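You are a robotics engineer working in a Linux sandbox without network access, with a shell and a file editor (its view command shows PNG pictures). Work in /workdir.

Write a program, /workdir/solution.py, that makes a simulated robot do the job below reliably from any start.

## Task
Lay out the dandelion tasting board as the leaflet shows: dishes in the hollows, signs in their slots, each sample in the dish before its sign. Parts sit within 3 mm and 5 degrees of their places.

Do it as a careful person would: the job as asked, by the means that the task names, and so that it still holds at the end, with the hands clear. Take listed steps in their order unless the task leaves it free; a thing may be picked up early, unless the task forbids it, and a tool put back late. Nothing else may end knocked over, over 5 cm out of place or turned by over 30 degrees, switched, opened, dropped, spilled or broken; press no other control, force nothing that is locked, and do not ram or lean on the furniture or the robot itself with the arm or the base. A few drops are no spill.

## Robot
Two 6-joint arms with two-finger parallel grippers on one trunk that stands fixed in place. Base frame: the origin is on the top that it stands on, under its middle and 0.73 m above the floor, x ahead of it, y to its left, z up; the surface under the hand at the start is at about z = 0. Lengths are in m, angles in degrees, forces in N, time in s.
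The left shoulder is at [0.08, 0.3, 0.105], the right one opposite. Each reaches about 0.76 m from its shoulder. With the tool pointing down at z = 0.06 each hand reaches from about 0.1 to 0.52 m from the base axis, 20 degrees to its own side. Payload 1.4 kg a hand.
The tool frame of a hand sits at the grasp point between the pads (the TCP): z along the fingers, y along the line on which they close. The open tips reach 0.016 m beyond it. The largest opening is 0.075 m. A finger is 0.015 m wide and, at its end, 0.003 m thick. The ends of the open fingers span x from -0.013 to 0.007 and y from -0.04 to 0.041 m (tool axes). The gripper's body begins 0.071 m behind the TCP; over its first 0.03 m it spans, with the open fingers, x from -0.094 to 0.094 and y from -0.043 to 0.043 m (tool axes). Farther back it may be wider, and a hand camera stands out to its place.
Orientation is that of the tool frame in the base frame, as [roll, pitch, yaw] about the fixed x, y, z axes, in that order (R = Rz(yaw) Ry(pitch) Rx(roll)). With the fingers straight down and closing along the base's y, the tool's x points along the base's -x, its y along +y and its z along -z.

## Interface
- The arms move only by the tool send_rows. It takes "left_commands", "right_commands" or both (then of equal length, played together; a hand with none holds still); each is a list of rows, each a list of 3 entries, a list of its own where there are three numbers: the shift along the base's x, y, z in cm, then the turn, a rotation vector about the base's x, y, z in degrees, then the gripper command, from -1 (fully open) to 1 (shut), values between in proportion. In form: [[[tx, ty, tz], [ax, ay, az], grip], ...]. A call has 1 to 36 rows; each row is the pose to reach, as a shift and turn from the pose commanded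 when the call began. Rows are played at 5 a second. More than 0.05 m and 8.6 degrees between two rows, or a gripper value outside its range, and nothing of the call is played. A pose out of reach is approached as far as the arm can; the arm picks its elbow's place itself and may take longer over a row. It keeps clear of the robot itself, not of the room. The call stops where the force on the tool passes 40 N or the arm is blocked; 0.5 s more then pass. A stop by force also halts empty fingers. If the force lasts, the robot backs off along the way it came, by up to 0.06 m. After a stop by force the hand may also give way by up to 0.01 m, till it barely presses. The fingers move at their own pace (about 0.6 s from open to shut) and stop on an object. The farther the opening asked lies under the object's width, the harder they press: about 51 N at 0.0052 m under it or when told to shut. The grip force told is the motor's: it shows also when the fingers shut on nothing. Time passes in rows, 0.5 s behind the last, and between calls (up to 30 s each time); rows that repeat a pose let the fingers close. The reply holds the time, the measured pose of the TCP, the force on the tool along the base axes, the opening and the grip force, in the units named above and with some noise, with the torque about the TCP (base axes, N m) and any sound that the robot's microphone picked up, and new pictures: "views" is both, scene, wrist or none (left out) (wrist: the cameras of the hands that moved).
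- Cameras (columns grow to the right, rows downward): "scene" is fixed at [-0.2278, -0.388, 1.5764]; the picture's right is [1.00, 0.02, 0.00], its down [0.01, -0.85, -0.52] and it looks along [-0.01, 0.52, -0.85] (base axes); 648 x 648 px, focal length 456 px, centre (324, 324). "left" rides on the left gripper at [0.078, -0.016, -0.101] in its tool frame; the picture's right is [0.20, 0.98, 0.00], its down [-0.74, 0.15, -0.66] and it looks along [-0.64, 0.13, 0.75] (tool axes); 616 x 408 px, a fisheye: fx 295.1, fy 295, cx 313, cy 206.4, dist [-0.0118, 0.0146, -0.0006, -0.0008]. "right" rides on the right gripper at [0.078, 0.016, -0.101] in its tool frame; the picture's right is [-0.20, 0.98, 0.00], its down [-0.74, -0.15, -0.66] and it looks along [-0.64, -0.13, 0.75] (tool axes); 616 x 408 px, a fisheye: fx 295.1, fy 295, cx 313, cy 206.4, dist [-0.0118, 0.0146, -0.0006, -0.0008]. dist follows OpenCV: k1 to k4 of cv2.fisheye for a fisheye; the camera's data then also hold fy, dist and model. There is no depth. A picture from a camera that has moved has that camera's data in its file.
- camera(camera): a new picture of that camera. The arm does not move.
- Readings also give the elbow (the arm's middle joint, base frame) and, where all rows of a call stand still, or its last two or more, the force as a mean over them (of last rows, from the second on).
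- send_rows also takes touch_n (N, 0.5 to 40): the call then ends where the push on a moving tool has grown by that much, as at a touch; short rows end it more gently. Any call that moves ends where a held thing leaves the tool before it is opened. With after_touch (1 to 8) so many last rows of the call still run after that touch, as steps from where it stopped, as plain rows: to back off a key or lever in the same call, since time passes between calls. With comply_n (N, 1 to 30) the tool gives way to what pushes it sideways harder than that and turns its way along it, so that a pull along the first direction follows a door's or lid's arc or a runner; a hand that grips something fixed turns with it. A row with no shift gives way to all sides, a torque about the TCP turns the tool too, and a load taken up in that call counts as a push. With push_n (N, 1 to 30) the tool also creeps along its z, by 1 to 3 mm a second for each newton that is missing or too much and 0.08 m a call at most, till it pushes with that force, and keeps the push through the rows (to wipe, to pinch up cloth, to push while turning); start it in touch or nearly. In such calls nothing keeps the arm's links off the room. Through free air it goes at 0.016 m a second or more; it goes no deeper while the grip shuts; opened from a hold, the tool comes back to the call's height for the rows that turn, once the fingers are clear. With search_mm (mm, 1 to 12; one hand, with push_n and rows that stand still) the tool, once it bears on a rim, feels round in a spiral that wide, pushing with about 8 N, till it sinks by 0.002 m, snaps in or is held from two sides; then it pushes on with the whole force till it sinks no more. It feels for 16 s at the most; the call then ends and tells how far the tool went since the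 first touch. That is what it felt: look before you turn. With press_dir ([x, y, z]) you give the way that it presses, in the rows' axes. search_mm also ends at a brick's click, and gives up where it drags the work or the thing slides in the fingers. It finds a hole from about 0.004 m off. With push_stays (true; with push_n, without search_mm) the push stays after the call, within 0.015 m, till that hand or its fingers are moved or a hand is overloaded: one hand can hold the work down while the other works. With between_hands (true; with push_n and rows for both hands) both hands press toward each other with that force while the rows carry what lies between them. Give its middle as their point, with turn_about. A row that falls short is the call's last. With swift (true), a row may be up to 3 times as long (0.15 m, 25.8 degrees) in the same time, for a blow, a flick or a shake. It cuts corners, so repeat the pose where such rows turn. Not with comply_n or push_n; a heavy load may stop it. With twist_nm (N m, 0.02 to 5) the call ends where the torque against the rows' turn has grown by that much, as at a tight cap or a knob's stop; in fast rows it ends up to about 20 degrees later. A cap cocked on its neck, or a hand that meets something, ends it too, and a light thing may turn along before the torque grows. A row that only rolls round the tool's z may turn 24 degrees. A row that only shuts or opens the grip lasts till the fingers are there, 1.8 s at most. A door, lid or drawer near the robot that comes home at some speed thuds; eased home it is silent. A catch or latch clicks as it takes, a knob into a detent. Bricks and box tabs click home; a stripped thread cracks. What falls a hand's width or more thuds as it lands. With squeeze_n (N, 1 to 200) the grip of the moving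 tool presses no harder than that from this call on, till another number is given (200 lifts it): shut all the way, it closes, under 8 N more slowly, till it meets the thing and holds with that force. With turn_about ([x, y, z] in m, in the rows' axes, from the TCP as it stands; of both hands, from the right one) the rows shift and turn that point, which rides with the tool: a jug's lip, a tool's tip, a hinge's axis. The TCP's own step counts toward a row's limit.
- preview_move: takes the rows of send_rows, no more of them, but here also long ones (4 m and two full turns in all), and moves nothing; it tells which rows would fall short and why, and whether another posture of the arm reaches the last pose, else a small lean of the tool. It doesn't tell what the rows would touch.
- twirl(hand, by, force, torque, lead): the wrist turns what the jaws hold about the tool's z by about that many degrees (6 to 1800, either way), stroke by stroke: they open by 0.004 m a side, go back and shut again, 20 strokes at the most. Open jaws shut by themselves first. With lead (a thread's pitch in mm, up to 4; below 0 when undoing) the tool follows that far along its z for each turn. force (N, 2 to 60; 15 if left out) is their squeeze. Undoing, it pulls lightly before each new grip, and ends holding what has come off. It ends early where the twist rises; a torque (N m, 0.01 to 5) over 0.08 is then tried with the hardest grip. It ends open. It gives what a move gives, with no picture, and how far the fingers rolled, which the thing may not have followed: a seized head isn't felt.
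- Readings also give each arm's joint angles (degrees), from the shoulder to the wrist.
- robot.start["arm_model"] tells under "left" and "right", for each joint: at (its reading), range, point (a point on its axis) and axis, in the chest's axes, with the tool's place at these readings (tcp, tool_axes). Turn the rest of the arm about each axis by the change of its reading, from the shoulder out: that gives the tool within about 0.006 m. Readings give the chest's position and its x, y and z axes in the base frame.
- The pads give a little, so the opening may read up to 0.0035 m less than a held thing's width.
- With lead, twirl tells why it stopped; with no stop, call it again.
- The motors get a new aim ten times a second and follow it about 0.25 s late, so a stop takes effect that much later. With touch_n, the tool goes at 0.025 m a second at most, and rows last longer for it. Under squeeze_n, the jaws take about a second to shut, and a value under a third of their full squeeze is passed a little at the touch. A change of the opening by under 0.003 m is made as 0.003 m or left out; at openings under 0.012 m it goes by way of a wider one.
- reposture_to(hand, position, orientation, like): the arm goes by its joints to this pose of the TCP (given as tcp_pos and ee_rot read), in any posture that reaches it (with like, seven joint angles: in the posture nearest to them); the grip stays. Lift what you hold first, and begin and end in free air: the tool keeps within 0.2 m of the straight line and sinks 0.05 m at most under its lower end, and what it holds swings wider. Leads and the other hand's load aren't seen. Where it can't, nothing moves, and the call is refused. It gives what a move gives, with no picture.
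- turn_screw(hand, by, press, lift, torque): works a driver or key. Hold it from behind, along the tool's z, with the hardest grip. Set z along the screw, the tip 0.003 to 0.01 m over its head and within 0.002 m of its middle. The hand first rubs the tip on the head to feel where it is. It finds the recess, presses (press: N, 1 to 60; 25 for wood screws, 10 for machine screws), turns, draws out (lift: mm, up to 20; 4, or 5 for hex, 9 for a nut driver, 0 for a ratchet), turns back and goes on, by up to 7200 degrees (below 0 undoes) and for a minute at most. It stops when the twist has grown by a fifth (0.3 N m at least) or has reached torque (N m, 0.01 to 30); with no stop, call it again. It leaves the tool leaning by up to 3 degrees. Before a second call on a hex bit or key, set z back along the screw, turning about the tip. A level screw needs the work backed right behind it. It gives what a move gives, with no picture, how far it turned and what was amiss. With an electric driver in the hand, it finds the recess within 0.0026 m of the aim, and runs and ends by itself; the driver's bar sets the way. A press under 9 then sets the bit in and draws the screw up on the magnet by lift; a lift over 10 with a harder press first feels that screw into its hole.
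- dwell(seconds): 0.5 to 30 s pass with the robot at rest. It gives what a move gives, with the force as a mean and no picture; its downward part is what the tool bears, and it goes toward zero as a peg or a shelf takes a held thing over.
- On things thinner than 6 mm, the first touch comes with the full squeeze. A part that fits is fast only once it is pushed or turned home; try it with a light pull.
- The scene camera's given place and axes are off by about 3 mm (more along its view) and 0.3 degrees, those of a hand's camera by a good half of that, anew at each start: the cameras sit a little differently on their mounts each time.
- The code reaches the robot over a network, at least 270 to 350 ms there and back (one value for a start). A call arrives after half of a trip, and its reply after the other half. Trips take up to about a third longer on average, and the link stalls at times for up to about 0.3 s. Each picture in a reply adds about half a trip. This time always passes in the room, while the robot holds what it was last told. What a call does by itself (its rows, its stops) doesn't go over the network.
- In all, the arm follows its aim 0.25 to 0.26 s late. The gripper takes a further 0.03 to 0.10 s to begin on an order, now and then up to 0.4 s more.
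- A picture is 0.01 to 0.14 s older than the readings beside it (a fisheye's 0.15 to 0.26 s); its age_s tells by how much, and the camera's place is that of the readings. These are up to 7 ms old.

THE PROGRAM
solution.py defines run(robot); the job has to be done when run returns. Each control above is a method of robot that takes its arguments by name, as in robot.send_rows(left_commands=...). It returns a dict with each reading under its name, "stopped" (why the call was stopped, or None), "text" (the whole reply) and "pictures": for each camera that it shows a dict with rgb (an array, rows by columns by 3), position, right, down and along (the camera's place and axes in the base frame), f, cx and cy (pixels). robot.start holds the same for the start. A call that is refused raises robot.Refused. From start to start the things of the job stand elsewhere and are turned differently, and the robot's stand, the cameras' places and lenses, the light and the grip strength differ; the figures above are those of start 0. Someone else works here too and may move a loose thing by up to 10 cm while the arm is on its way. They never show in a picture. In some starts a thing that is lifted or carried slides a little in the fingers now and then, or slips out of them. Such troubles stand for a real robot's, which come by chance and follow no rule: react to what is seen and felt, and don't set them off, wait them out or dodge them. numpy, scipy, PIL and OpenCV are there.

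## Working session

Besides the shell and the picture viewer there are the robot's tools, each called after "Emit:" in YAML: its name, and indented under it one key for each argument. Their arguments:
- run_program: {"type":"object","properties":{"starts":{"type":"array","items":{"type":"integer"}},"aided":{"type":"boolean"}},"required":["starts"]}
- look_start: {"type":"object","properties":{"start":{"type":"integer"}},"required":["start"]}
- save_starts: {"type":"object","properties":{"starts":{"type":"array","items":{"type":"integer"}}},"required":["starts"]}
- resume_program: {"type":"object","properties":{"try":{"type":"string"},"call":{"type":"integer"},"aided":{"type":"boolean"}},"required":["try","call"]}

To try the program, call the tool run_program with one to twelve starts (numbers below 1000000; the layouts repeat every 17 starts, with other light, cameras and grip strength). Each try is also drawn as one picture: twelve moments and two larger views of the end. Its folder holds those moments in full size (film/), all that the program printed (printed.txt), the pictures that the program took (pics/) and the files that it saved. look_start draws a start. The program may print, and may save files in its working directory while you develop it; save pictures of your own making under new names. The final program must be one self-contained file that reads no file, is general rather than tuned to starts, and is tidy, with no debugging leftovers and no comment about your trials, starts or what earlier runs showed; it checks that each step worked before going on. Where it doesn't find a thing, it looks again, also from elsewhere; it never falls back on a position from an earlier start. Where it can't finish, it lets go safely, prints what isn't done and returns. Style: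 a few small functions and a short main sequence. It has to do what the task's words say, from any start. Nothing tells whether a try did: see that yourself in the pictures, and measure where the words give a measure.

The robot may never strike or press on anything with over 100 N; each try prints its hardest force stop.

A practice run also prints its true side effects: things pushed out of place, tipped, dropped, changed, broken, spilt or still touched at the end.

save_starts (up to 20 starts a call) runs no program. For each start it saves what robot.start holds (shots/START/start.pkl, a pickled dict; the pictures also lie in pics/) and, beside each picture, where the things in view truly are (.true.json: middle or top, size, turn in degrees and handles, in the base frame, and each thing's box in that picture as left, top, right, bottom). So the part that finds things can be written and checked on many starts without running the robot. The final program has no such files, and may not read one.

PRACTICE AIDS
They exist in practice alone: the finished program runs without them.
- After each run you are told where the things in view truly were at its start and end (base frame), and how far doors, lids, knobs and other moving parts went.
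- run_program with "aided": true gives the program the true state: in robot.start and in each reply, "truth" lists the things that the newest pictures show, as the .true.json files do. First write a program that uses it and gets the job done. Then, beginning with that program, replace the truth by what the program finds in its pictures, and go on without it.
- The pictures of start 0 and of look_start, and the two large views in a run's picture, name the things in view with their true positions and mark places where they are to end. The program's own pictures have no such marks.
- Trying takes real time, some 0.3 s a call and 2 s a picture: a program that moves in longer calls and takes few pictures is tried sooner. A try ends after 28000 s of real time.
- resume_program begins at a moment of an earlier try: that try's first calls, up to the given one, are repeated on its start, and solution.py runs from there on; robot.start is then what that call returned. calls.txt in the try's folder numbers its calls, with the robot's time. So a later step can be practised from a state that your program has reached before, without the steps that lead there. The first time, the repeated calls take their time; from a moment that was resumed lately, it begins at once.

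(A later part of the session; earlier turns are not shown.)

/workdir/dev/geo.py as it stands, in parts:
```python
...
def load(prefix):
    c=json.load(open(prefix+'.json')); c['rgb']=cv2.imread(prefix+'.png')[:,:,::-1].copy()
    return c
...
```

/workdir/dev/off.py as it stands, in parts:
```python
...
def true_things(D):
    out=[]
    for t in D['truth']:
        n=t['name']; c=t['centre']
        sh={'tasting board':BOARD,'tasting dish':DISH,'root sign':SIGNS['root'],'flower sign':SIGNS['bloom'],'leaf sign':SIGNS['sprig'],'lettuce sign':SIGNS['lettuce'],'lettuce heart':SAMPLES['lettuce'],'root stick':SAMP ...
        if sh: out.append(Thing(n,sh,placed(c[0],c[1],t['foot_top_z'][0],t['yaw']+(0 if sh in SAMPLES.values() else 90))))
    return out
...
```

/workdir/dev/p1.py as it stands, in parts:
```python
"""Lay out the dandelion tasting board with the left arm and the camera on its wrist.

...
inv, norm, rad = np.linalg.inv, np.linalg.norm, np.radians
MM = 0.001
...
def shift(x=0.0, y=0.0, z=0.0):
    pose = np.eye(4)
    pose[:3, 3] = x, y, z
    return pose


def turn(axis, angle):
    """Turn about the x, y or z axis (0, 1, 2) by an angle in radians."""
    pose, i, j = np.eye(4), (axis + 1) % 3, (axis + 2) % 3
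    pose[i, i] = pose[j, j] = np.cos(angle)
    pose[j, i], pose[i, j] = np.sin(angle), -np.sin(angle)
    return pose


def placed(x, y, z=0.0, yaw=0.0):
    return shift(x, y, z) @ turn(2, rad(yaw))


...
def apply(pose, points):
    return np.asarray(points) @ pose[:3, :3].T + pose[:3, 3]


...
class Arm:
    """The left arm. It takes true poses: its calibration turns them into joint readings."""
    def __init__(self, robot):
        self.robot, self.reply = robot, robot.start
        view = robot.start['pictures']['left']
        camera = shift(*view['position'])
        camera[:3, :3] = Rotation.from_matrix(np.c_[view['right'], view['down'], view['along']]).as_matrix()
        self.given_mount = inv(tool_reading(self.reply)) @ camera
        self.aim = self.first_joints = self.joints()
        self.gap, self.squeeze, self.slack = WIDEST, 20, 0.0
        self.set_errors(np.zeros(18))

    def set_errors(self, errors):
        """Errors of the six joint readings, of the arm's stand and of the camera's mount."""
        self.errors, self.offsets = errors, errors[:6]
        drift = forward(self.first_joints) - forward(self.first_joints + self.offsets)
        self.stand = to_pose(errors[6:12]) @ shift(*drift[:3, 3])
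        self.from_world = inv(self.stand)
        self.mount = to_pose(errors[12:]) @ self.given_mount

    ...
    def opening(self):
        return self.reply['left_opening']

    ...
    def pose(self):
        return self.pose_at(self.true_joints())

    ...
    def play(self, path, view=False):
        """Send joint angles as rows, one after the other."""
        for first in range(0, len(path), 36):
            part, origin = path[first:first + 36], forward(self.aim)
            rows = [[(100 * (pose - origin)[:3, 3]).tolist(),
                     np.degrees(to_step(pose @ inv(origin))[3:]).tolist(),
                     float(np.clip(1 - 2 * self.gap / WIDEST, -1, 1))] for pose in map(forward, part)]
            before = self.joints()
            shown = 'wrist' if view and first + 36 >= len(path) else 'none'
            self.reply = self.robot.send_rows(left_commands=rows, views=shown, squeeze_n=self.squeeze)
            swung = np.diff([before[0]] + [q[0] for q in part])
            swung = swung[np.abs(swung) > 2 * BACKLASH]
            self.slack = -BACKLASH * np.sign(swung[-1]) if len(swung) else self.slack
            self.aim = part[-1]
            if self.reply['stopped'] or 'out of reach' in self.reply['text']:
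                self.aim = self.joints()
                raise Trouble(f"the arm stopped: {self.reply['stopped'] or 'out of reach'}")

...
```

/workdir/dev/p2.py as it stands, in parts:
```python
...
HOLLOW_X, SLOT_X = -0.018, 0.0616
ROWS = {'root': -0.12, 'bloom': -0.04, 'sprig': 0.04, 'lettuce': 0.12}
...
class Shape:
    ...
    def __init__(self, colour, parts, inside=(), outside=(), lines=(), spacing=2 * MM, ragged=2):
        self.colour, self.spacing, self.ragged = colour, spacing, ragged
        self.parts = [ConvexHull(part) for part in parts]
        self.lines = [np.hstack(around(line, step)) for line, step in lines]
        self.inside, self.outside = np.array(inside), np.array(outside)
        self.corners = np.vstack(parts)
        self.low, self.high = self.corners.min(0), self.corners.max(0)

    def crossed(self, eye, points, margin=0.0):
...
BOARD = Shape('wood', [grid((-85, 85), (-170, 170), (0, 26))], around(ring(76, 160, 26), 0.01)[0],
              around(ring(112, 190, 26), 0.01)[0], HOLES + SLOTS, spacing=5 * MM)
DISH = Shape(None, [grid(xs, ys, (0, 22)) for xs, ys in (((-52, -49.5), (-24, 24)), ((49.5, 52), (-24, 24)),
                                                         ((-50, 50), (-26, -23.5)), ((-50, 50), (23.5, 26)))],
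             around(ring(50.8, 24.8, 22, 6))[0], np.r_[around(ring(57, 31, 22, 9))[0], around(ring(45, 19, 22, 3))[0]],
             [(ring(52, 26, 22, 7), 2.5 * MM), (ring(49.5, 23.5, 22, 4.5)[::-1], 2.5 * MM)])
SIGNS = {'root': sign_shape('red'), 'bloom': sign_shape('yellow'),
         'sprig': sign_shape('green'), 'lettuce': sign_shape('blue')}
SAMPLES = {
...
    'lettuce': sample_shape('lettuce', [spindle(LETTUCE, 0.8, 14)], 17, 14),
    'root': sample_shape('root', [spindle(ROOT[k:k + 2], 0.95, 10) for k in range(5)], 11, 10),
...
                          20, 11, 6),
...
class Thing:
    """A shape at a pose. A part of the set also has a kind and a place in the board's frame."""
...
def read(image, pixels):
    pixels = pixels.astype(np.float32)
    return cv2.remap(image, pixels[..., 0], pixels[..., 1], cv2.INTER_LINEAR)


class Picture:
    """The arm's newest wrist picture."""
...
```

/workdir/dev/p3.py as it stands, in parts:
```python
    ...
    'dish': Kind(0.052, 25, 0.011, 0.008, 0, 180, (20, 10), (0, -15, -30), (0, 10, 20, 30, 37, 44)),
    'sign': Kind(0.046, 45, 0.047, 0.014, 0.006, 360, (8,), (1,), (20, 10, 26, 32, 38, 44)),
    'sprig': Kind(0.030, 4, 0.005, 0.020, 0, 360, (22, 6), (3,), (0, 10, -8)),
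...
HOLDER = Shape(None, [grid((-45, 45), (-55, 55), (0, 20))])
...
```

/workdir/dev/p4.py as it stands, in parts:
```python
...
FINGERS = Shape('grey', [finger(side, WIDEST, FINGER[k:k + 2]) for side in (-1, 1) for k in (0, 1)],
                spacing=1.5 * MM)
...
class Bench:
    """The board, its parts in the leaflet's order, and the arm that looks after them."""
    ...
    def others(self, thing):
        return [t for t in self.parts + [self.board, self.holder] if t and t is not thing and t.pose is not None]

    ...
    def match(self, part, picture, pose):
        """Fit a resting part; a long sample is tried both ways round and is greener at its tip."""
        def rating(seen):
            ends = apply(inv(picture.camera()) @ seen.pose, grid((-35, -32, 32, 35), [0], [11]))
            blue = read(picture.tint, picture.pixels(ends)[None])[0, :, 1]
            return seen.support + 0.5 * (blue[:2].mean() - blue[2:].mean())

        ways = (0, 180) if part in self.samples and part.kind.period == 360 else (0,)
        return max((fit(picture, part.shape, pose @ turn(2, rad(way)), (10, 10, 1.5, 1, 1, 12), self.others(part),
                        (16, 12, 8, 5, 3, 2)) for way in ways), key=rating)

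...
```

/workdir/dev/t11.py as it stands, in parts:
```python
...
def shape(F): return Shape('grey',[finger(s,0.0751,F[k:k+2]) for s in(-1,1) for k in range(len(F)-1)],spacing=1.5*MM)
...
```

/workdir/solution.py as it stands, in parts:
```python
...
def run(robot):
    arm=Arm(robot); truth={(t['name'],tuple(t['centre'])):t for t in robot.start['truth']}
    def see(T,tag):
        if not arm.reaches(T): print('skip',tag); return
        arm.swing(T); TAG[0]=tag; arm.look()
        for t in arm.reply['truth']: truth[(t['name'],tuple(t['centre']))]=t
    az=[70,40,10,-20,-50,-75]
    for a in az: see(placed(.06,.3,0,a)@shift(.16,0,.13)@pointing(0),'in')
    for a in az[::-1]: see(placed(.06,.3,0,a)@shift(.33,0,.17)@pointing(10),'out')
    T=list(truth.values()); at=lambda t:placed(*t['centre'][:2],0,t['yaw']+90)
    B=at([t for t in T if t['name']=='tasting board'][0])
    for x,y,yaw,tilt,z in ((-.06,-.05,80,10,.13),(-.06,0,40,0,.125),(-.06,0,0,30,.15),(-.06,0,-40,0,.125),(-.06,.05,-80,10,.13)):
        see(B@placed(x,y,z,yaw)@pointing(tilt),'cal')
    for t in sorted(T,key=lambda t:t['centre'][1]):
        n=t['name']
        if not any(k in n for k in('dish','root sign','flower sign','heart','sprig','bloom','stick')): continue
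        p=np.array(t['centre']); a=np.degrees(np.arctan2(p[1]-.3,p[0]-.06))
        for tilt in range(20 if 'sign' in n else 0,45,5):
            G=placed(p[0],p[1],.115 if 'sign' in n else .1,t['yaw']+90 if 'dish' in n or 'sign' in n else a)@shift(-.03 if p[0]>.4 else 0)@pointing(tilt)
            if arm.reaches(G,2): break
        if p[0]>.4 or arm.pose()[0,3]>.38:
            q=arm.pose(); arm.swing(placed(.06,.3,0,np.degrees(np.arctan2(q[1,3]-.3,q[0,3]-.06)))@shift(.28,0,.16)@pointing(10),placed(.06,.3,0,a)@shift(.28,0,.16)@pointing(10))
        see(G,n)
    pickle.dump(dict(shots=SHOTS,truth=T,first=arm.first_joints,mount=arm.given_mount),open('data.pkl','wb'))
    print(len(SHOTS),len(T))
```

```bash
cd /workdir/dev; python3 - <<'E'
s=open('p2.py').read()
s=s.replace("self.low, self.high = self.corners.min(0), self.corners.max(0)","self.low, self.high = self.corners.min(0), self.corners.max(0)\n        self.bulk = 10 * MM if colour == 'sprig' else 0  # where along x the search pattern lies")
open('p2.py','w').write(s)
s=open('p4.py').read()
s=s.replace('''        return max((fit(picture, part.shape, pose @ turn(2, rad(way)), (10, 10, 1.5, 1, 1, 12), self.others(part),
                        (16, 12, 8, 5, 3, 2)) for way in ways), key=rating)''','''        return max((fit(picture, part.shape, pose @ turn(2, rad(way)) @ shift(-part.shape.bulk), (10, 10, 1.5, 1, 1, 12),
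                        self.others(part), (16, 12, 8, 5, 3, 2)) for way in ways), key=rating)''')
open('p4.py','w').write(s)
s=open('p3.py').read()
s=s.replace("(20, 10, 26, 32, 38, 44)","(20, 10, 26, 32, 38, 43, 48)")
open('p3.py','w').write(s)
E
cat > dbg.py <<'E'


# ================= development harness (not part of the final program)
import pickle, sys, time, traceback
EV=[]; CALLS=[0]; TR={}; SH={id(BOARD):'board',id(DISH):'dish',id(FINGERS):'fingers',**{id(v):k+' sign' for k,v in SIGNS.items()},**{id(v):k for k,v in SAMPLES.items()}}
TN={'tasting board':'board','tasting dish':'dish','root sign':'root sign','flower sign':'bloom sign','leaf sign':'sprig sign','lettuce sign':'lettuce sign','lettuce heart':'lettuce','root stick':'root','dandelion leaf sprig':'sprig','dandelion bloom':'bloom'}
def ev(kind,**k): EV.append(dict(kind=kind,call=CALLS[0],**k))
class Spy:
    def __init__(s,r): s.r=r; s.start=r.start; s.Refused=r.Refused
    def __getattr__(s,n):
        def call(**k):
            r=getattr(s.r,n)(**k); CALLS[0]+=1
            ev('call',reply={a:b for a,b in r.items() if a!='pictures'},n=len(k.get('left_commands',())),who=[f.name for f in traceback.extract_stack(limit=7)[:-1]])
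            return r
        return call
_pi=Picture.__init__
def _pinit(s,arm):
    _pi(s,arm); s.id=CALLS[0]; ev('pic',view={**s.view,'rgb':cv2.imencode('.png',s.view['rgb'])[1]},q=s.joints,opening=arm.opening(),truth=arm.reply.get('truth'))
Picture.__init__=_pinit
_fit=fit
def fit(picture,shape,pose,spread,others=(),*a,**k):
    f=_fit(picture,shape,pose,spread,others,*a,**k)
    ev('fit',pic=picture.id,shape=SH.get(id(shape)),start=pose,pose=f.pose,support=f.support,count=f.count,spread=spread,args=a,kw=k,others=[(SH.get(id(o.shape),o.name),o.pose) for o in others],who=sys._getframe(1).f_code.co_name)
    return f
_reach=Arm.reach
def _r(s,goal,*a,**k):
    c=CALLS[0]; out=_reach(s,goal,*a,**k); ev('reach',miss=(s.pose()-goal)[:3,3],calls=CALLS[0]-c,goal=goal); return out
Arm.reach=_r
_print=print
def print(*a): ev('print',text=' '.join(map(str,a))); _print(f'[{CALLS[0]}]',*a)
BENCH=[]; _bi=Bench.__init__
def _binit(s,arm): _bi(s,arm); BENCH.append(s)
Bench.__init__=_binit
def snapshot(b): return dict(errors=b.arm.errors,first=b.arm.first_joints,mount=b.arm.given_mount,board=b.board.pose,holder=b.holder and b.holder.pose,parts=[p.pose for p in b.parts],aim=b.arm.aim,gap=b.arm.gap,slack=b.arm.slack)
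_lay=lay
def lay(b,part,*a):
    ev('lay',name=part.name,state=snapshot(b))
    if ONLY and not ONLY(b,part): return True
    return _lay(b,part,*a)
def report(truth):
    T=[(TN[t['name']],t) for t in truth if t['name'] in TN]; b=[t for n,t in T if n=='board'][0]; B=placed(*b['centre'][:2],0,b['yaw']+90); o=[]
    for n,t in sorted(T,key=lambda a:(a[0]!='dish','sign' not in a[0],a[1]['centre'][1])):
        if n=='board': continue
        p=apply(inv(B),t['centre'])*1000; y=min(ROWS.values(),key=lambda y:abs(y*1000-p[1])) if n=='dish' else ROWS[n.split()[0]]
        a=t['yaw']-b['yaw']-(90 if n in SAMPLES else 0); per=180 if n=='dish' else 360
        d=p[:2]-[1000*(SLOT_X if 'sign' in n else HOLLOW_X),y*1000]
        o.append(f"{n[:3]}{'S' if 'sign' in n else ''}"+('--' if norm(d)>60 else f"({d[0]:.1f},{d[1]:.1f},z{t['foot_top_z'][0]*1000:.0f},{(a+per/2)%per-per/2:.0f}d,t{t['tilt']})"))
    _print(' '.join(o))
ONLY=None; RESUME=None
_run=run
def run(robot):
    spy=Spy(robot); t0=time.process_time()
    if RESUME:
        old=pickle.load(open(f'/workdir/runs/{RESUME[0]}/ev.pkl','rb'))['ev']; st=[e for e in old if e['kind']=='lay' and e['call']==RESUME[1]][0]['state']; CALLS[0]=RESUME[1]
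        def survey(b):
            a=b.arm; a.first_joints,a.given_mount,a.aim,a.gap,a.slack=st['first'],st['mount'],st['aim'],st['gap'],st['slack']; a.set_errors(st['errors']); b.board.pose=st['board']; b.holder=Thing('holder',HOLDER,st['holder'])
            for p,q in zip(b.parts,st['parts']): p.pose=q
        Bench.survey=survey
    try: _run(spy)
    except Exception: _print(traceback.format_exc()[-900:])
    r=robot.send_rows(right_commands=[[[0,0,0],[0,0,0],-1]],views='both')
    for e in EV:
        for t in e.get('truth') or ():
            if t['name']!='tasting dish': TR[t['name']]=t
    if 'truth' in r:
        names={t['name'] for t in r['truth']}; report(list(r['truth'])+[t for n,t in TR.items() if n not in names])
    pickle.dump(dict(ev=EV,state=snapshot(BENCH[0]),end=r.get('truth')),open('ev.pkl','wb'))
    _print('calls',CALLS[0],'pics',sum(e['kind']=='pic' for e in EV),'cpu %.0f'%(time.process_time()-t0))
E
cat > mk.sh <<'E'
#!/bin/bash
# mk.sh final | mk.sh dev "extra python"
cd /workdir/dev
if [ "$1" = final ]; then cat p1.py p2.py p3.py p4.py > ../solution.py
else cat p1.py p2.py p3.py p4.py dbg.py > ../solution.py; echo "$2" >> ../solution.py; fi
python3 -m py_compile ../solution.py && wc -l ../solution.py
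E
chmod +x mk.sh; ./mk.sh dev "ONLY=lambda b,p: p in b.dishes[:2] or p in b.signs[:1]"
```

```text
1001 ../solution.py
```

Emit:
run_program:
  starts: [0]
  aided: true

```text
start 0: the program ran to its end; ended at 636 s after 278 calls; force stops 0; side effects: none; picture: runs/010_start0/film.png
truly, at the start (base frame, m): tasting board middle [0.414, 0.311, 0.013], turned -81.0 degrees; tasting dish middle [0.248, 0.547, 0.011], turned -97.0 degrees; lettuce sign middle [0.438, -0.004, 0.038], turned -87.0 degrees; lettuce heart middle [0.203, 0.115, 0.014], turned 19.0 degrees; tasting dish middle [0.222, 0.635, 0.011], turned -105.0 degrees; leaf sign middle [0.491, 0.059, 0.038], turned -87.0 degrees; dandelion leaf sprig middle [0.228, 0.43, 0.01], turned -89.0 degrees; tasting dish middle [0.464, 0.556, 0.011], turned -83.0 degrees; flower sign middle [0.494, -0.001, 0.038], turned -87.0 degrees; dandelion bloom middle [0.311, 0.076, 0.009], turned -68.0 degrees; tasting dish middle [0.458, 0.67, 0.011], turned -79.0 degrees; root sign middle [0.435, 0.056, 0.038], turned -87.0 degrees; root stick middle [0.219, 0.25, 0.01], turned 72.0 degrees; mill hopper middle [0.452, -0.255, 0.023], turned -90.0 degrees; grounds drawer middle [0.298, -0.246, 0.024], turned -86.0 degrees; spindle cap middle [0.377, -0.135, 0.009], turned -90.0 degrees
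truly, at the end (base frame, m): tasting board middle [0.414, 0.311, 0.013], turned -81.0 degrees; tasting dish middle [0.414, 0.19, 0.031], turned -81.0 degrees; lettuce sign middle [0.457, 0.439, 0.042], turned -83.0 degrees; lettuce heart middle [0.203, 0.115, 0.014], turned 19.0 degrees; tasting dish middle [0.402, 0.269, 0.031], turned -81.0 degrees; leaf sign middle [0.491, 0.059, 0.038], turned -88.0 degrees; dandelion leaf sprig middle [0.228, 0.43, 0.01], turned -89.0 degrees; tasting dish middle [0.464, 0.556, 0.011], turned -83.0 degrees; flower sign middle [0.493, -0.001, 0.038], turned -88.0 degrees; dandelion bloom middle [0.311, 0.076, 0.009], turned -68.0 degrees; tasting dish middle [0.458, 0.67, 0.011], turned -79.0 degrees; root sign middle [0.435, 0.057, 0.038], turned -89.0 degrees; root stick middle [0.219, 0.25, 0.01], turned 72.0 degrees; mill hopper middle [0.452, -0.255, 0.023], turned -90.0 degrees; grounds drawer middle [0.298, -0.246, 0.024], turned -86.0 degrees; spindle cap middle [0.377, -0.135, 0.009], turned -90.0 degrees
[57] the arm stopped: stopped in row 5 (left hand): the held thing left the tool; the commanded pose is now the measured one
dis(-0.9,0.5,z20,0d,t0) dis(-0.4,0.4,z20,0d,t0) dis-- dis-- bloS-- rooS-- sprS-- letS(0.9,-0.3,z10,-2d,t0) blo-- let-- roo-- spr--
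calls 277 pics 55 cpu 40
```

```bash
cd /workdir/dev; ls; cat mk.sh; cat p1.py
```

```text
all_left0.png
all_left1.png
all_scene0.png
all_scene1.png
base0.py
bfit.py
c1.pkl
c13.pkl
c3.pkl
d0.py
dbg.py
ds0.pkl
ds11.pkl
ds12.pkl
ds15.pkl
ds2.pkl
ds20.pkl
ds5.pkl
ds8.pkl
ds9.pkl
e1.py
e2.py
e3.py
e4.py
fits.pkl
geo.py
kin.py
lay.py
m.png
m2.png
mk.sh
mont.py
obs.pkl
off.py
p1.py
p2.py
p3.py
p4.py
summ.py
t1.py
t10.py
t11.py
t12.py
t13.py
t14.py
t15.py
t2.py
t3.py
t4.py
t5.py
t6.py
t7.py
t8.py
t9.py
vis.py
#!/bin/bash
# mk.sh final | mk.sh dev "extra python"
cd /workdir/dev
if [ "$1" = final ]; then cat p1.py p2.py p3.py p4.py > ../solution.py
else cat p1.py p2.py p3.py p4.py dbg.py > ../solution.py; echo "$2" >> ../solution.py; fi
python3 -m py_compile ../solution.py && wc -l ../solution.py
"""Lay out the dandelion tasting board with the left arm and the camera on its wrist.

Lengths are in metres and poses are 4x4 matrices. The world frame lies on the table.
A thing's own frame lies under its middle, with x pointing away from the robot once
the thing is in its place.
"""
import collections
import copy
import functools
import itertools

import cv2
import numpy as np
from scipy.ndimage import gaussian_filter1d
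from scipy.optimize import least_squares
from scipy.spatial import ConvexHull
from scipy.spatial.transform import Rotation

inv, norm, rad = np.linalg.inv, np.linalg.norm, np.radians
MM = 0.001


class Trouble(Exception):
    """A step did not work out; the table has to be looked over again."""


# ---------------------------------------------------------------- poses

def shift(x=0.0, y=0.0, z=0.0):
    pose = np.eye(4)
    pose[:3, 3] = x, y, z
    return pose


def turn(axis, angle):
    """Turn about the x, y or z axis (0, 1, 2) by an angle in radians."""
    pose, i, j = np.eye(4), (axis + 1) % 3, (axis + 2) % 3
    pose[i, i] = pose[j, j] = np.cos(angle)
    pose[j, i], pose[i, j] = np.sin(angle), -np.sin(angle)
    return pose


def placed(x, y, z=0.0, yaw=0.0):
    return shift(x, y, z) @ turn(2, rad(yaw))


def pointing(tilt=0.0, lean=0.0):
    """Fingers down and closing along y, their tips tilted ahead and leaning to the left."""
    return turn(0, rad(lean)) @ turn(1, np.pi - rad(tilt))


def to_pose(step):
    pose = shift(*step[:3])
    pose[:3, :3] = cv2.Rodrigues(np.array(step[3:6], float))[0]
    return pose


def to_step(pose):
    return np.r_[pose[:3, 3], Rotation.from_matrix(pose[:3, :3]).as_rotvec()]


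def apply(pose, points):
    return np.asarray(points) @ pose[:3, :3].T + pose[:3, 3]


def heading(pose):
    return np.degrees(np.arctan2(pose[1, 0], pose[0, 0]))


def apart(a, b):
    """Distance and angle (degrees) between two poses."""
    step = to_step(inv(a) @ b)
    return norm(step[:3]), np.degrees(norm(step[3:]))


def between(a, b, share):
    turned = to_pose(share * to_step(inv(a) @ b))
    return shift(*(share * (b - a)[:3, 3])) @ a @ shift(*-turned[:3, 3]) @ turned


# ---------------------------------------------------------------- arm

BASE = np.array([0.06, 0.3, 0.105])
SHOULDER, UPPER_ARM, FOREARM, WRIST = 0.02, 0.264, (-0.06, 0, 0.245), 0.0741
HAND = np.array([0.044, 0, 0.1661])
LIMITS = rad([[-140, 165], [-83, 113], [27, 170], [-83, 83], [8, 172], [-112, 112]])
WIDEST = 0.075
BACKLASH = rad(0.18)
SHAKE = rad([1, 1, -1, 1, 1, -1])  # turns every joint, yet hardly moves the fingertips


def forward(q):
    """Tool pose for six joint angles."""
    return (shift(*BASE) @ turn(2, -q[0]) @ shift(SHOULDER) @ turn(1, q[1]) @ shift(z=UPPER_ARM)
            @ turn(1, q[2]) @ shift(*FOREARM) @ turn(1, q[3]) @ shift(z=WRIST)
            @ turn(0, np.pi / 2 - q[4]) @ turn(2, -q[5]) @ shift(*HAND))


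def inverse(pose):
    """Joint angles for a tool pose; the elbow comes out straight where the pose is too far."""
    wrist = pose[:3, 3] - pose[:3, :3] @ HAND - BASE
    azimuth = np.arctan2(wrist[1], wrist[0])
    m = turn(2, -azimuth) @ pose
    pitch = np.arctan2(m[0, 2], m[2, 2]) % (2 * np.pi)
    out = np.hypot(wrist[0], wrist[1]) - SHOULDER - WRIST * np.sin(pitch)
    up = wrist[2] - WRIST * np.cos(pitch)
    lower, crook = norm(FOREARM), np.arctan2(-FOREARM[0], FOREARM[2])
    bend = np.arccos(np.clip((out**2 + up**2 - UPPER_ARM**2 - lower**2) / (2 * UPPER_ARM * lower), -1, 1))
    lift = np.arctan2(out, up) - np.arctan2(lower * np.sin(bend), UPPER_ARM + lower * np.cos(bend))
    return np.array([-azimuth, lift, bend + crook, pitch - lift - bend - crook,
                     np.pi / 2 + np.arcsin(np.clip(m[1, 2], -1, 1)), -np.arctan2(m[1, 0], m[1, 1])])


def tool_reading(reply):
    pose = shift(*reply['left_tcp_pos'])
    pose[:3, :3] = Rotation.from_euler('xyz', reply['left_ee_rot'], degrees=True).as_matrix()
    return pose


class Arm:
    """The left arm. It takes true poses: its calibration turns them into joint readings."""

    def __init__(self, robot):
        self.robot, self.reply = robot, robot.start
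        view = robot.start['pictures']['left']
        camera = shift(*view['position'])
        camera[:3, :3] = Rotation.from_matrix(np.c_[view['right'], view['down'], view['along']]).as_matrix()
        self.given_mount = inv(tool_reading(self.reply)) @ camera
        self.aim = self.first_joints = self.joints()
        self.gap, self.squeeze, self.slack = WIDEST, 20, 0.0
        self.set_errors(np.zeros(18))

    def set_errors(self, errors):
        """Errors of the six joint readings, of the arm's stand and of the camera's mount."""
        self.errors, self.offsets = errors, errors[:6]
        drift = forward(self.first_joints) - forward(self.first_joints + self.offsets)
        self.stand = to_pose(errors[6:12]) @ shift(*drift[:3, 3])
        self.from_world = inv(self.stand)
        self.mount = to_pose(errors[12:]) @ self.given_mount

    def joints(self):
        return inverse(tool_reading(self.reply))

    def opening(self):
        return self.reply['left_opening']

    def pose_at(self, q):
        return self.stand @ forward(q + self.offsets)

    def joints_for(self, pose):
        return inverse(self.from_world @ pose) - self.offsets

    def true_joints(self):
        return self.joints() + [self.slack, 0, 0, 0, 0, 0]

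    def pose(self):
        return self.pose_at(self.true_joints())

    def reaches(self, pose, spare=0.0):
        q = self.joints_for(pose)
        return bool(np.all(q > LIMITS[:, 0] + rad(spare)) and np.all(q < LIMITS[:, 1] - rad(spare)))

    def play(self, path, view=False):
        """Send joint angles as rows, one after the other."""
        for first in range(0, len(path), 36):
            part, origin = path[first:first + 36], forward(self.aim)
            rows = [[(100 * (pose - origin)[:3, 3]).tolist(),
                     np.degrees(to_step(pose @ inv(origin))[3:]).tolist(),
                     float(np.clip(1 - 2 * self.gap / WIDEST, -1, 1))] for pose in map(forward, part)]
            before = self.joints()
            shown = 'wrist' if view and first + 36 >= len(path) else 'none'
            self.reply = self.robot.send_rows(left_commands=rows, views=shown, squeeze_n=self.squeeze)
            swung = np.diff([before[0]] + [q[0] for q in part])
            swung = swung[np.abs(swung) > 2 * BACKLASH]
            self.slack = -BACKLASH * np.sign(swung[-1]) if len(swung) else self.slack
            self.aim = part[-1]
            if self.reply['stopped'] or 'out of reach' in self.reply['text']:
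                self.aim = self.joints()
                raise Trouble(f"the arm stopped: {self.reply['stopped'] or 'out of reach'}")

    def rows_along(self, course, pace):
        """Joint angles along course(0..1), easing in and out, about `pace` apart at most."""
        poses = [forward(course(share)) for share in np.linspace(0, 1, 9)]
        steps = np.array([apart(a, b) for a, b in zip(poses, poses[1:])])
        count = int(8 * np.pi / 2 * max(steps[:, 0].max() / pace, steps[:, 1].max() / 6)) + 1
        return [course(0.5 - 0.5 * np.cos(np.pi * k / count)) for k in range(1, count + 1)]

    def swing(self, *goals):
        """Go through poses by the joints."""
        stops = [self.aim] + [self.joints_for(goal) for goal in goals]
        self.play([q for a, b in zip(stops, stops[1:])
                   for q in self.rows_along(lambda share: a + share * (b - a), 0.03)])

    def slide(self, goal, pace=0.012):
        """Go to a pose along a straight line."""
        start = self.pose_at(self.aim)
        self.play(self.rows_along(lambda share: self.joints_for(between(start, goal, share)), pace))

    def reach(self, goal, within=0.7 * MM):
        """Slide to a pose and shake off the joints' friction until the tool stands there."""
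        for _ in range(4):
            self.slide(goal)
            self.play([self.aim + SHAKE * k / 10 * (-1)**k for k in range(10, -1, -1)] + [self.aim])
            self.aim = self.joints()
            if apart(self.pose(), goal)[0] < within:
                return

    def grip(self, gap, squeeze=20):
        self.gap, self.squeeze = gap, squeeze
        self.play([self.aim] * 7)

    def look(self):
        self.play([self.aim] * 2, view=True)
        return Picture(self)
```

```bash
cd /workdir/dev; cat p2.py
```

```text
# ---------------------------------------------------------------- what the things look like

# Colours as (log R/G, log B/G), measured against the grey of the gripper.
COLOURS = {
    'grey': [(0, 0)], 'table': [(0.07, -0.16), (0.03, -0.11), (0.11, -0.21)],
    'wood': [(0.19, -0.16), (0.24, -0.22)], 'brick': [(0.35, -0.15)],
    'root': [(0.18, -0.29), (0.23, -0.37)], 'sprig': [(-0.3, -0.58), (-0.38, -0.8), (-0.5, -1.2)],
    'lettuce': [(-0.05, -0.16), (-0.09, -0.33), (-0.17, -0.55), (-0.23, -0.85)],
    'bloom': [(0.02, -0.75), (0.07, -1.1), (0.13, -1.5)], 'yellow': [(0.2, -1.1), (0.18, -0.85)],
    'red': [(0.72, -0.09), (0.55, -0.07)], 'green': [(-0.41, -0.37)], 'blue': [(-0.32, 0.38)],
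}
BOARD_TOP, HOLLOW_FLOOR, SLOT_FLOOR = 0.026, 0.018, 0.012
DISH_FLOOR = HOLLOW_FLOOR + 0.0025
HOLLOW_X, SLOT_X = -0.018, 0.0616
ROWS = {'root': -0.12, 'bloom': -0.04, 'sprig': 0.04, 'lettuce': 0.12}


def grid(xs, ys, zs):
    """Every point with these coordinates, which are given in millimetres."""
    return np.array(list(itertools.product(xs, ys, zs))) * MM


def ring(half_x, half_y, z, corner=0.0):
    """Corners of a level rounded rectangle, given in millimetres, anticlockwise."""
    angles = rad([0, 45, 90] if corner else [0])
    return MM * np.array([(sx * (half_x - corner) + corner * np.cos(a + k * np.pi / 2),
                           sy * (half_y - corner) + corner * np.sin(a + k * np.pi / 2), z)
                          for k, (sx, sy) in enumerate([(1, 1), (-1, 1), (-1, -1), (1, -1)]) for a in angles])


def spindle(sections, squash, middle):
    """Body along x through oval sections (x, y, half width), given in millimetres."""
    return MM * np.array([(x, y + r * np.cos(a), middle + squash * r * np.sin(a))
                          for x, y, r in sections for a in rad(np.arange(0, 360, 30))])


def dots(starts, ends, spacing):
    """Evenly spread points on segments, and the segments' directions there."""
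    lengths = norm(ends - starts, axis=1)
    marks = np.arange(spacing / 2, lengths.sum(), spacing)
    index = np.searchsorted(np.cumsum(lengths), marks)
    ways = ((ends - starts) / lengths[:, None])[index]
    return ends[index] - ways * (np.cumsum(lengths)[index] - marks)[:, None], ways


def around(corners, spacing=4 * MM):
    return dots(corners, np.roll(corners, -1, axis=0), spacing)


class Shape:
    """Convex parts of one colour, lines with the bright side on their left, and a search pattern."""

    def __init__(self, colour, parts, inside=(), outside=(), lines=(), spacing=2 * MM, ragged=2):
        self.colour, self.spacing, self.ragged = colour, spacing, ragged
        self.parts = [ConvexHull(part) for part in parts]
        self.lines = [np.hstack(around(line, step)) for line, step in lines]
        self.inside, self.outside = np.array(inside), np.array(outside)
        self.corners = np.vstack(parts)
        self.low, self.high = self.corners.min(0), self.corners.max(0)
        self.bulk = 10 * MM if colour == 'sprig' else 0  # where along x the search pattern lies

    def crossed(self, eye, points, margin=0.0):
        """For each part: how far toward each point a ray from the eye enters it (inf: never)."""
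        entries = []
        for part in self.parts:
            planes = part.equations
            slope = (points - eye) @ planes[:, :3].T
            hit = (margin - planes[:, :3] @ eye - planes[:, 3]) / np.where(slope == 0, 1e-12, slope)
            enter, leave = np.where(slope < 0, hit, 0).max(1), np.where(slope >= 0, hit, np.inf).min(1)
            entries.append(np.where(enter < leave, enter, np.inf))
        return np.array(entries)

    def outline(self, eye):
        """Points of the silhouette seen from the eye, with directions that leave it on their left."""
        found = []
        for number, part in enumerate(self.parts):
            facing = part.equations @ np.r_[eye, 1] > 0
            face, corner = np.nonzero(facing[:, None] & ~facing[part.neighbors])
            a, b = (part.points[part.simplices[face, (corner + k) % 3]] for k in (1, 2))
            points, ways = dots(a, b, self.spacing)
            ways *= np.sign(np.sum(np.cross(ways, part.points.mean(0) - points) * (eye - points), 1))[:, None]
            covered = np.isfinite(np.delete(self.crossed(eye, points, -0.3 * MM), number, 0)).any(0)
            found.append(np.c_[points, ways][~covered])
        return np.vstack(found)


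def sample_shape(colour, bodies, half_width, middle, ragged=2):
    length = np.abs(np.vstack(bodies)[:, 0]).max() / MM
    inside = around(ring(length - 9, half_width - 7, middle, min(half_width - 8, 9)))[0]
    outside = around(ring(length + 9, half_width + 11, middle, half_width + 5))[0]
    return Shape(colour, bodies, inside, outside, ragged=ragged)


def sign_shape(colour):
    parts = [grid((-3, 3), (-23, 23), (38, 64)), grid((-3, 3), (-7, 7), (0, 45))]
    inside = np.r_[grid([0], range(-18, 19, 6), (41, 61)), grid([0], (-19, 19), [51]), grid([0], [0], [26])]
    outside = np.r_[grid([0], (-30, 30), (41, 51, 61)), grid([0], (-16, 16), [26]), grid([0], (-15, 0, 15), [78])]
    return Shape(colour, parts, inside, outside, spacing=1.2 * MM)


def finger(side, gap, sections):
    return np.array([(x, side * (gap / 2 / MM + y), z) for z, far, near, thick in sections
                     for x in (far, near) for y in (0, thick)]) * MM


# Sections of a finger in the tool frame: z, far x, near x, thickness.
FINGER = [(16, -7, 6, 2.5), (-11, -27, 7, 6.5), (-53, -42, 6.5, 24.5), (-70, -48, 7, 27)]
ROOT = [(-43, 0, 11), (-25, 1.5, 9.5), (-10, 1, 9.5), (5, -2.5, 8.5), (20, -4, 8.5), (43, -3, 8)]
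SPRIG = [(-35, -2.3, 6), (-22, -1.4, 8), (-10, -0.6, 11), (5, 0.3, 15), (18, 1.2, 15.5), (32, 2, 13), (43, 2.8, 9)]
LETTUCE = [(-42, 0, 7.5), (-27, 0, 14), (-5, 0, 16.5), (6, 0, 17.5), (22, 0, 14.5), (33, 0, 10), (42, 0, 3)]
HOLES = [(ring(53, 27.3, 26)[::-1] + (HOLLOW_X, y, 0), 5 * MM) for y in ROWS.values()]
SLOTS = [(ring(3.5, 7.5, 26)[::-1] + (SLOT_X, y, 0), 1.5 * MM) for y in ROWS.values()]

BOARD = Shape('wood', [grid((-85, 85), (-170, 170), (0, 26))], around(ring(76, 160, 26), 0.01)[0],
              around(ring(112, 190, 26), 0.01)[0], HOLES + SLOTS, spacing=5 * MM)
DISH = Shape(None, [grid(xs, ys, (0, 22)) for xs, ys in (((-52, -49.5), (-24, 24)), ((49.5, 52), (-24, 24)),
                                                         ((-50, 50), (-26, -23.5)), ((-50, 50), (23.5, 26)))],
             around(ring(50.8, 24.8, 22, 6))[0], np.r_[around(ring(57, 31, 22, 9))[0], around(ring(45, 19, 22, 3))[0]],
             [(ring(52, 26, 22, 7), 2.5 * MM), (ring(49.5, 23.5, 22, 4.5)[::-1], 2.5 * MM)])
SIGNS = {'root': sign_shape('red'), 'bloom': sign_shape('yellow'),
         'sprig': sign_shape('green'), 'lettuce': sign_shape('blue')}
SAMPLES = {
    'sprig': sample_shape('sprig', [spindle(SPRIG[:3], 0.55, 10), spindle(SPRIG[2:], 0.55, 10)], 14, 10, 5),
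    'lettuce': sample_shape('lettuce', [spindle(LETTUCE, 0.8, 14)], 17, 14),
    'root': sample_shape('root', [spindle(ROOT[k:k + 2], 0.95, 10) for k in range(5)], 11, 10),
    'bloom': sample_shape('bloom', [np.vstack([ring(r + 0.1, r + 0.1, z, r) for r, z in ((12, 3), (21, 11), (13, 18))])],
                          20, 11, 6),
}


class Thing:
    """A shape at a pose. A part of the set also has a kind and a place in the board's frame."""

    def __init__(self, name, shape, pose=None, kind=None, place=None):
        self.name, self.shape, self.pose, self.kind, self.place = name, shape, pose, kind, place


# ---------------------------------------------------------------- pictures

def read(image, pixels):
    pixels = pixels.astype(np.float32)
    return cv2.remap(image, pixels[..., 0], pixels[..., 1], cv2.INTER_LINEAR)


class Picture:
    """The arm's newest wrist picture."""

    def __init__(self, arm):
        self.arm, self.joints, self.view = arm, arm.true_joints(), arm.reply['pictures']['left']
        self.rgb = cv2.GaussianBlur(self.view['rgb'].astype(np.float32), (0, 0), 0.6) + 4
        tint = np.log(self.rgb[..., ::2] / self.rgb[..., 1:2])
        self.tint = tint - np.median(tint[360:400, 220:400], axis=(0, 1))
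        self.tint[..., 1] = np.maximum(self.tint[..., 1], -1.5)
        self.features = {'light': np.log(self.rgb.mean(2))}
        self.free = self.free_of_gripper(arm.opening())

    def camera(self):
        return self.arm.pose_at(self.joints) @ self.arm.mount

    def pixels(self, points):
        """Where points in the camera's frame show."""
        view, off = self.view, np.maximum(np.hypot(points[..., 0], points[..., 1]), 1e-9)
        angle = np.arctan2(off, points[..., 2])
        bent = angle * np.polyval([*view['dist'][::-1], 1], np.minimum(angle, 1.3)**2)
        return points[..., :2] * (bent / off)[..., None] * (view['f'], view['fy']) + (view['cx'], view['cy'])

    def free_of_gripper(self, gap):
        free = np.zeros(self.rgb.shape[:2], np.uint8)
        cv2.circle(free, (round(self.view['cx']), round(self.view['cy'])), 318, 1, -1)
        free[315:, 100:500] = free[:1] = free[-1:] = free[:, :1] = free[:, -1:] = 0
        for side, k in itertools.product((-1, 1), range(len(FINGER) - 1)):
            spots = self.pixels(apply(inv(self.arm.mount), finger(side, gap, FINGER[k:k + 2])))
            cv2.fillConvexPoly(free, cv2.convexHull(spots.round().astype(np.int32)), 0)
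        return cv2.erode(free, np.ones((5, 5), np.uint8)).astype(np.float32)

    def feature(self, name):
        """Brightness ('light'), thin bright lines (None), or likeness to a colour from 0 to 1."""
        if name not in self.features:
            if name is None:
                ridges = cv2.morphologyEx(self.features['light'], cv2.MORPH_TOPHAT, np.ones((11, 11)))
                plain = norm(self.tint - COLOURS['table'][1], axis=2) < 0.12
                self.features[name] = np.clip(ridges / 0.3, 0, 1) * plain
            else:
                def distance(tints):
                    return np.min([cv2.magnitude(self.tint[..., 0] - u, 0.7 * (self.tint[..., 1] - v))
                                   for u, v in tints], axis=0)
                other = distance([t for key, tints in COLOURS.items() if key != name for t in tints])
                self.features[name] = np.clip(2 * other / (other + distance(COLOURS[name])) - 0.5, 0, 1)
        return self.features[name]


def search(pictures, shape, height, centre, radius, count=1):
    """The best (score, pose) matches of a shape that stands at this height near the centre."""
    cell = (5 if shape is BOARD else 2) * MM
    probes = np.r_[shape.inside, shape.outside]
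    weights = np.r_[np.full(len(shape.inside), 1 / len(shape.inside)),
                    np.full(len(shape.outside), -1 / len(shape.outside))]
    size = int(norm(probes[:, :2], axis=1).max() / cell) + 2
    span = np.arange(-int(radius / cell) - size, int(radius / cell) + size + 1) * cell
    xs, ys = np.meshgrid(centre[0] + span, centre[1] + span)
    layers = {z: top_view(pictures, shape.colour, np.dstack([xs, ys, np.full_like(xs, height + z)]))
              for z in np.unique(probes[:, 2])}
    yaws, scores = np.arange(-90, 90, 6 if shape in (BOARD, DISH) else 12), []
    for yaw in yaws:
        cells = np.round(apply(placed(0, 0, 0, yaw), probes)[:, :2] / cell).astype(int) + size
        score = 0
        for z, layer in layers.items():
            kernel, own = np.zeros((2 * size + 1,) * 2, np.float32), probes[:, 2] == z
            np.add.at(kernel, (cells[own, 1], cells[own, 0]), weights[own])
            score = score + cv2.filter2D(layer, -1, kernel, borderType=cv2.BORDER_CONSTANT)
        scores.append(score)
    best, which = np.max(scores, 0), np.argmax(scores, 0)
    best[np.hypot(xs - centre[0], ys - centre[1]) > radius] = -1
    found = []
    for _ in range(count):
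        at = np.unravel_index(best.argmax(), best.shape)
        found.append((best[at], placed(xs[at], ys[at], height, yaws[which[at]])))
        best[np.hypot(xs - xs[at], ys - ys[at]) < 0.05] = -1
    return found


def top_view(pictures, feature, points):
    """A feature (less one half) at points of the world, blended from all pictures that show them."""
    total, weight = 0, 1e-9
    for picture in pictures:
        local = apply(inv(picture.camera()), points)
        pixels = picture.pixels(local)
        trust = read(picture.free, pixels) / (np.sum(local**2, -1) / 0.04)**3
        total, weight = total + trust * (read(picture.feature(feature), pixels) - 0.5), weight + trust
    return cv2.GaussianBlur((total / weight).astype(np.float32), (0, 0), 0.6)


def find_edges(picture, marks, feature, to_camera, reach):
    """Look for an edge across each mark (point and direction), up to `reach` pixels away.

    Gives the pixels found, the normals and a weight: 0 for no edge, -1 where the view is blocked.
    """
    at = picture.pixels(apply(to_camera, marks[:, :3]))
    way = picture.pixels(apply(to_camera, marks[:, :3] + 1e-4 * marks[:, 3:])) - at
    normals = way[:, ::-1] * (1, -1) / norm(way, axis=1)[:, None]
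    steps = np.arange(-reach - 3, reach + 3.1, 0.5)
    across = at[:, None] + steps[:, None] * normals[:, None]
    profile, free = read(picture.feature(feature), across), read(picture.free, across) > 0.99
    rise = (profile[:, 8:-4] - profile[:, 4:-8]) * (free[:, 8:-4] & free[:, 4:-8])
    rise = gaussian_filter1d(rise, 0.8, axis=0) / (0.25 if feature == 'light' else 0.6)
    peak = np.argmax(rise * np.exp(-0.5 * (steps[6:-6] / (0.8 * reach))**2), axis=1)
    rows = np.arange(len(marks))[:, None]
    strength = rise[rows[:, 0], peak]
    # The edge lies where the colour is halfway between those on its two sides.
    half = 3 if feature == 'light' else 5
    colours = read(picture.rgb, across[rows, peak[:, None] + 6 + np.arange(-half, half + 1)])
    change = colours[:, -1:] - colours[:, :1]
    share = np.sum((colours - colours[:, :1]) * change, 2) / np.maximum(np.sum(change**2, 2), 1)
    offset = steps[peak + 6] + 0.5 * (half + 0.5 - np.clip(share, 0, 1).sum(1))
    weight = np.where(free[:, len(steps) // 2], np.minimum(strength, 1) * (strength > 0.25), -1)
    return at + offset[:, None] * normals, normals, weight


def measure(picture, shape, pose, others, reach):
    """The marks of a shape that the camera can see, and the edges found near them."""
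    camera = picture.camera()
    groups = [(line, 'light') for line in shape.lines]
    if shape.colour:
        groups.append((shape.outline(apply(inv(pose), camera[:3, 3])), shape.colour))
    points = np.vstack([marks[:, :3] for marks, _ in groups])
    pixels, normals, weights = map(np.concatenate, zip(*(
        find_edges(picture, marks, feature, inv(camera) @ pose, reach) for marks, feature in groups)))
    for other in others:
        local = inv(other.pose)
        margin = -MM if other.shape is BOARD else MM
        entry = other.shape.crossed(apply(local, camera[:3, 3]), apply(local @ pose, points), margin)
        weights[(entry < 1).any(0)] = -1
    seen = weights >= 0
    return points[seen], pixels[seen], normals[seen], weights[seen]


Fit = collections.namedtuple('Fit', 'pose support count information')


def fit(picture, shape, pose, spread, others=(), reaches=(12, 8, 5, 3, 2), pivot=(0, 0, 0)):
    """Move a shape until its edges lie on those in the picture.

    `spread` says how far off the given pose may be: millimetres along its axes, then degrees
    about them, through the pivot.
    """
    def moved(step):
        return pose @ shift(*pivot) @ to_pose(step) @ inv(shift(*pivot))

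    spread = np.r_[MM * np.array(spread[:3]), rad(spread[3:])]
    from_world, step = inv(picture.camera()), np.zeros(6)
    for reach in np.maximum(reaches, shape.ragged):
        points, pixels, normals, weights = measure(picture, shape, moved(step), others, reach)
        if len(points) < 20:
            return Fit(pose, 0.0, 0, np.zeros((6, 6)))
        for _ in range(4):
            misses = [np.sum((picture.pixels(apply(from_world @ moved(step + d), points)) - pixels) * normals, 1)
                      for d in np.r_[np.zeros((1, 6)), 1e-5 * np.eye(6)]]
            miss, slopes = misses[0], (np.array(misses[1:]) - misses[0]) / 1e-5
            weighted = slopes * weights / shape.ragged**2 / (1 + (miss / max(0.8 * reach, 1.5))**2)**2
            information = weighted @ slopes.T
            step -= np.linalg.solve(information + np.diag(spread**-2.0), weighted @ miss + step / spread**2)
    agree = (weights > 0) & (np.abs(miss) < 0.75 * reach)
    return Fit(moved(step), agree.mean(), agree.sum(), information)
```

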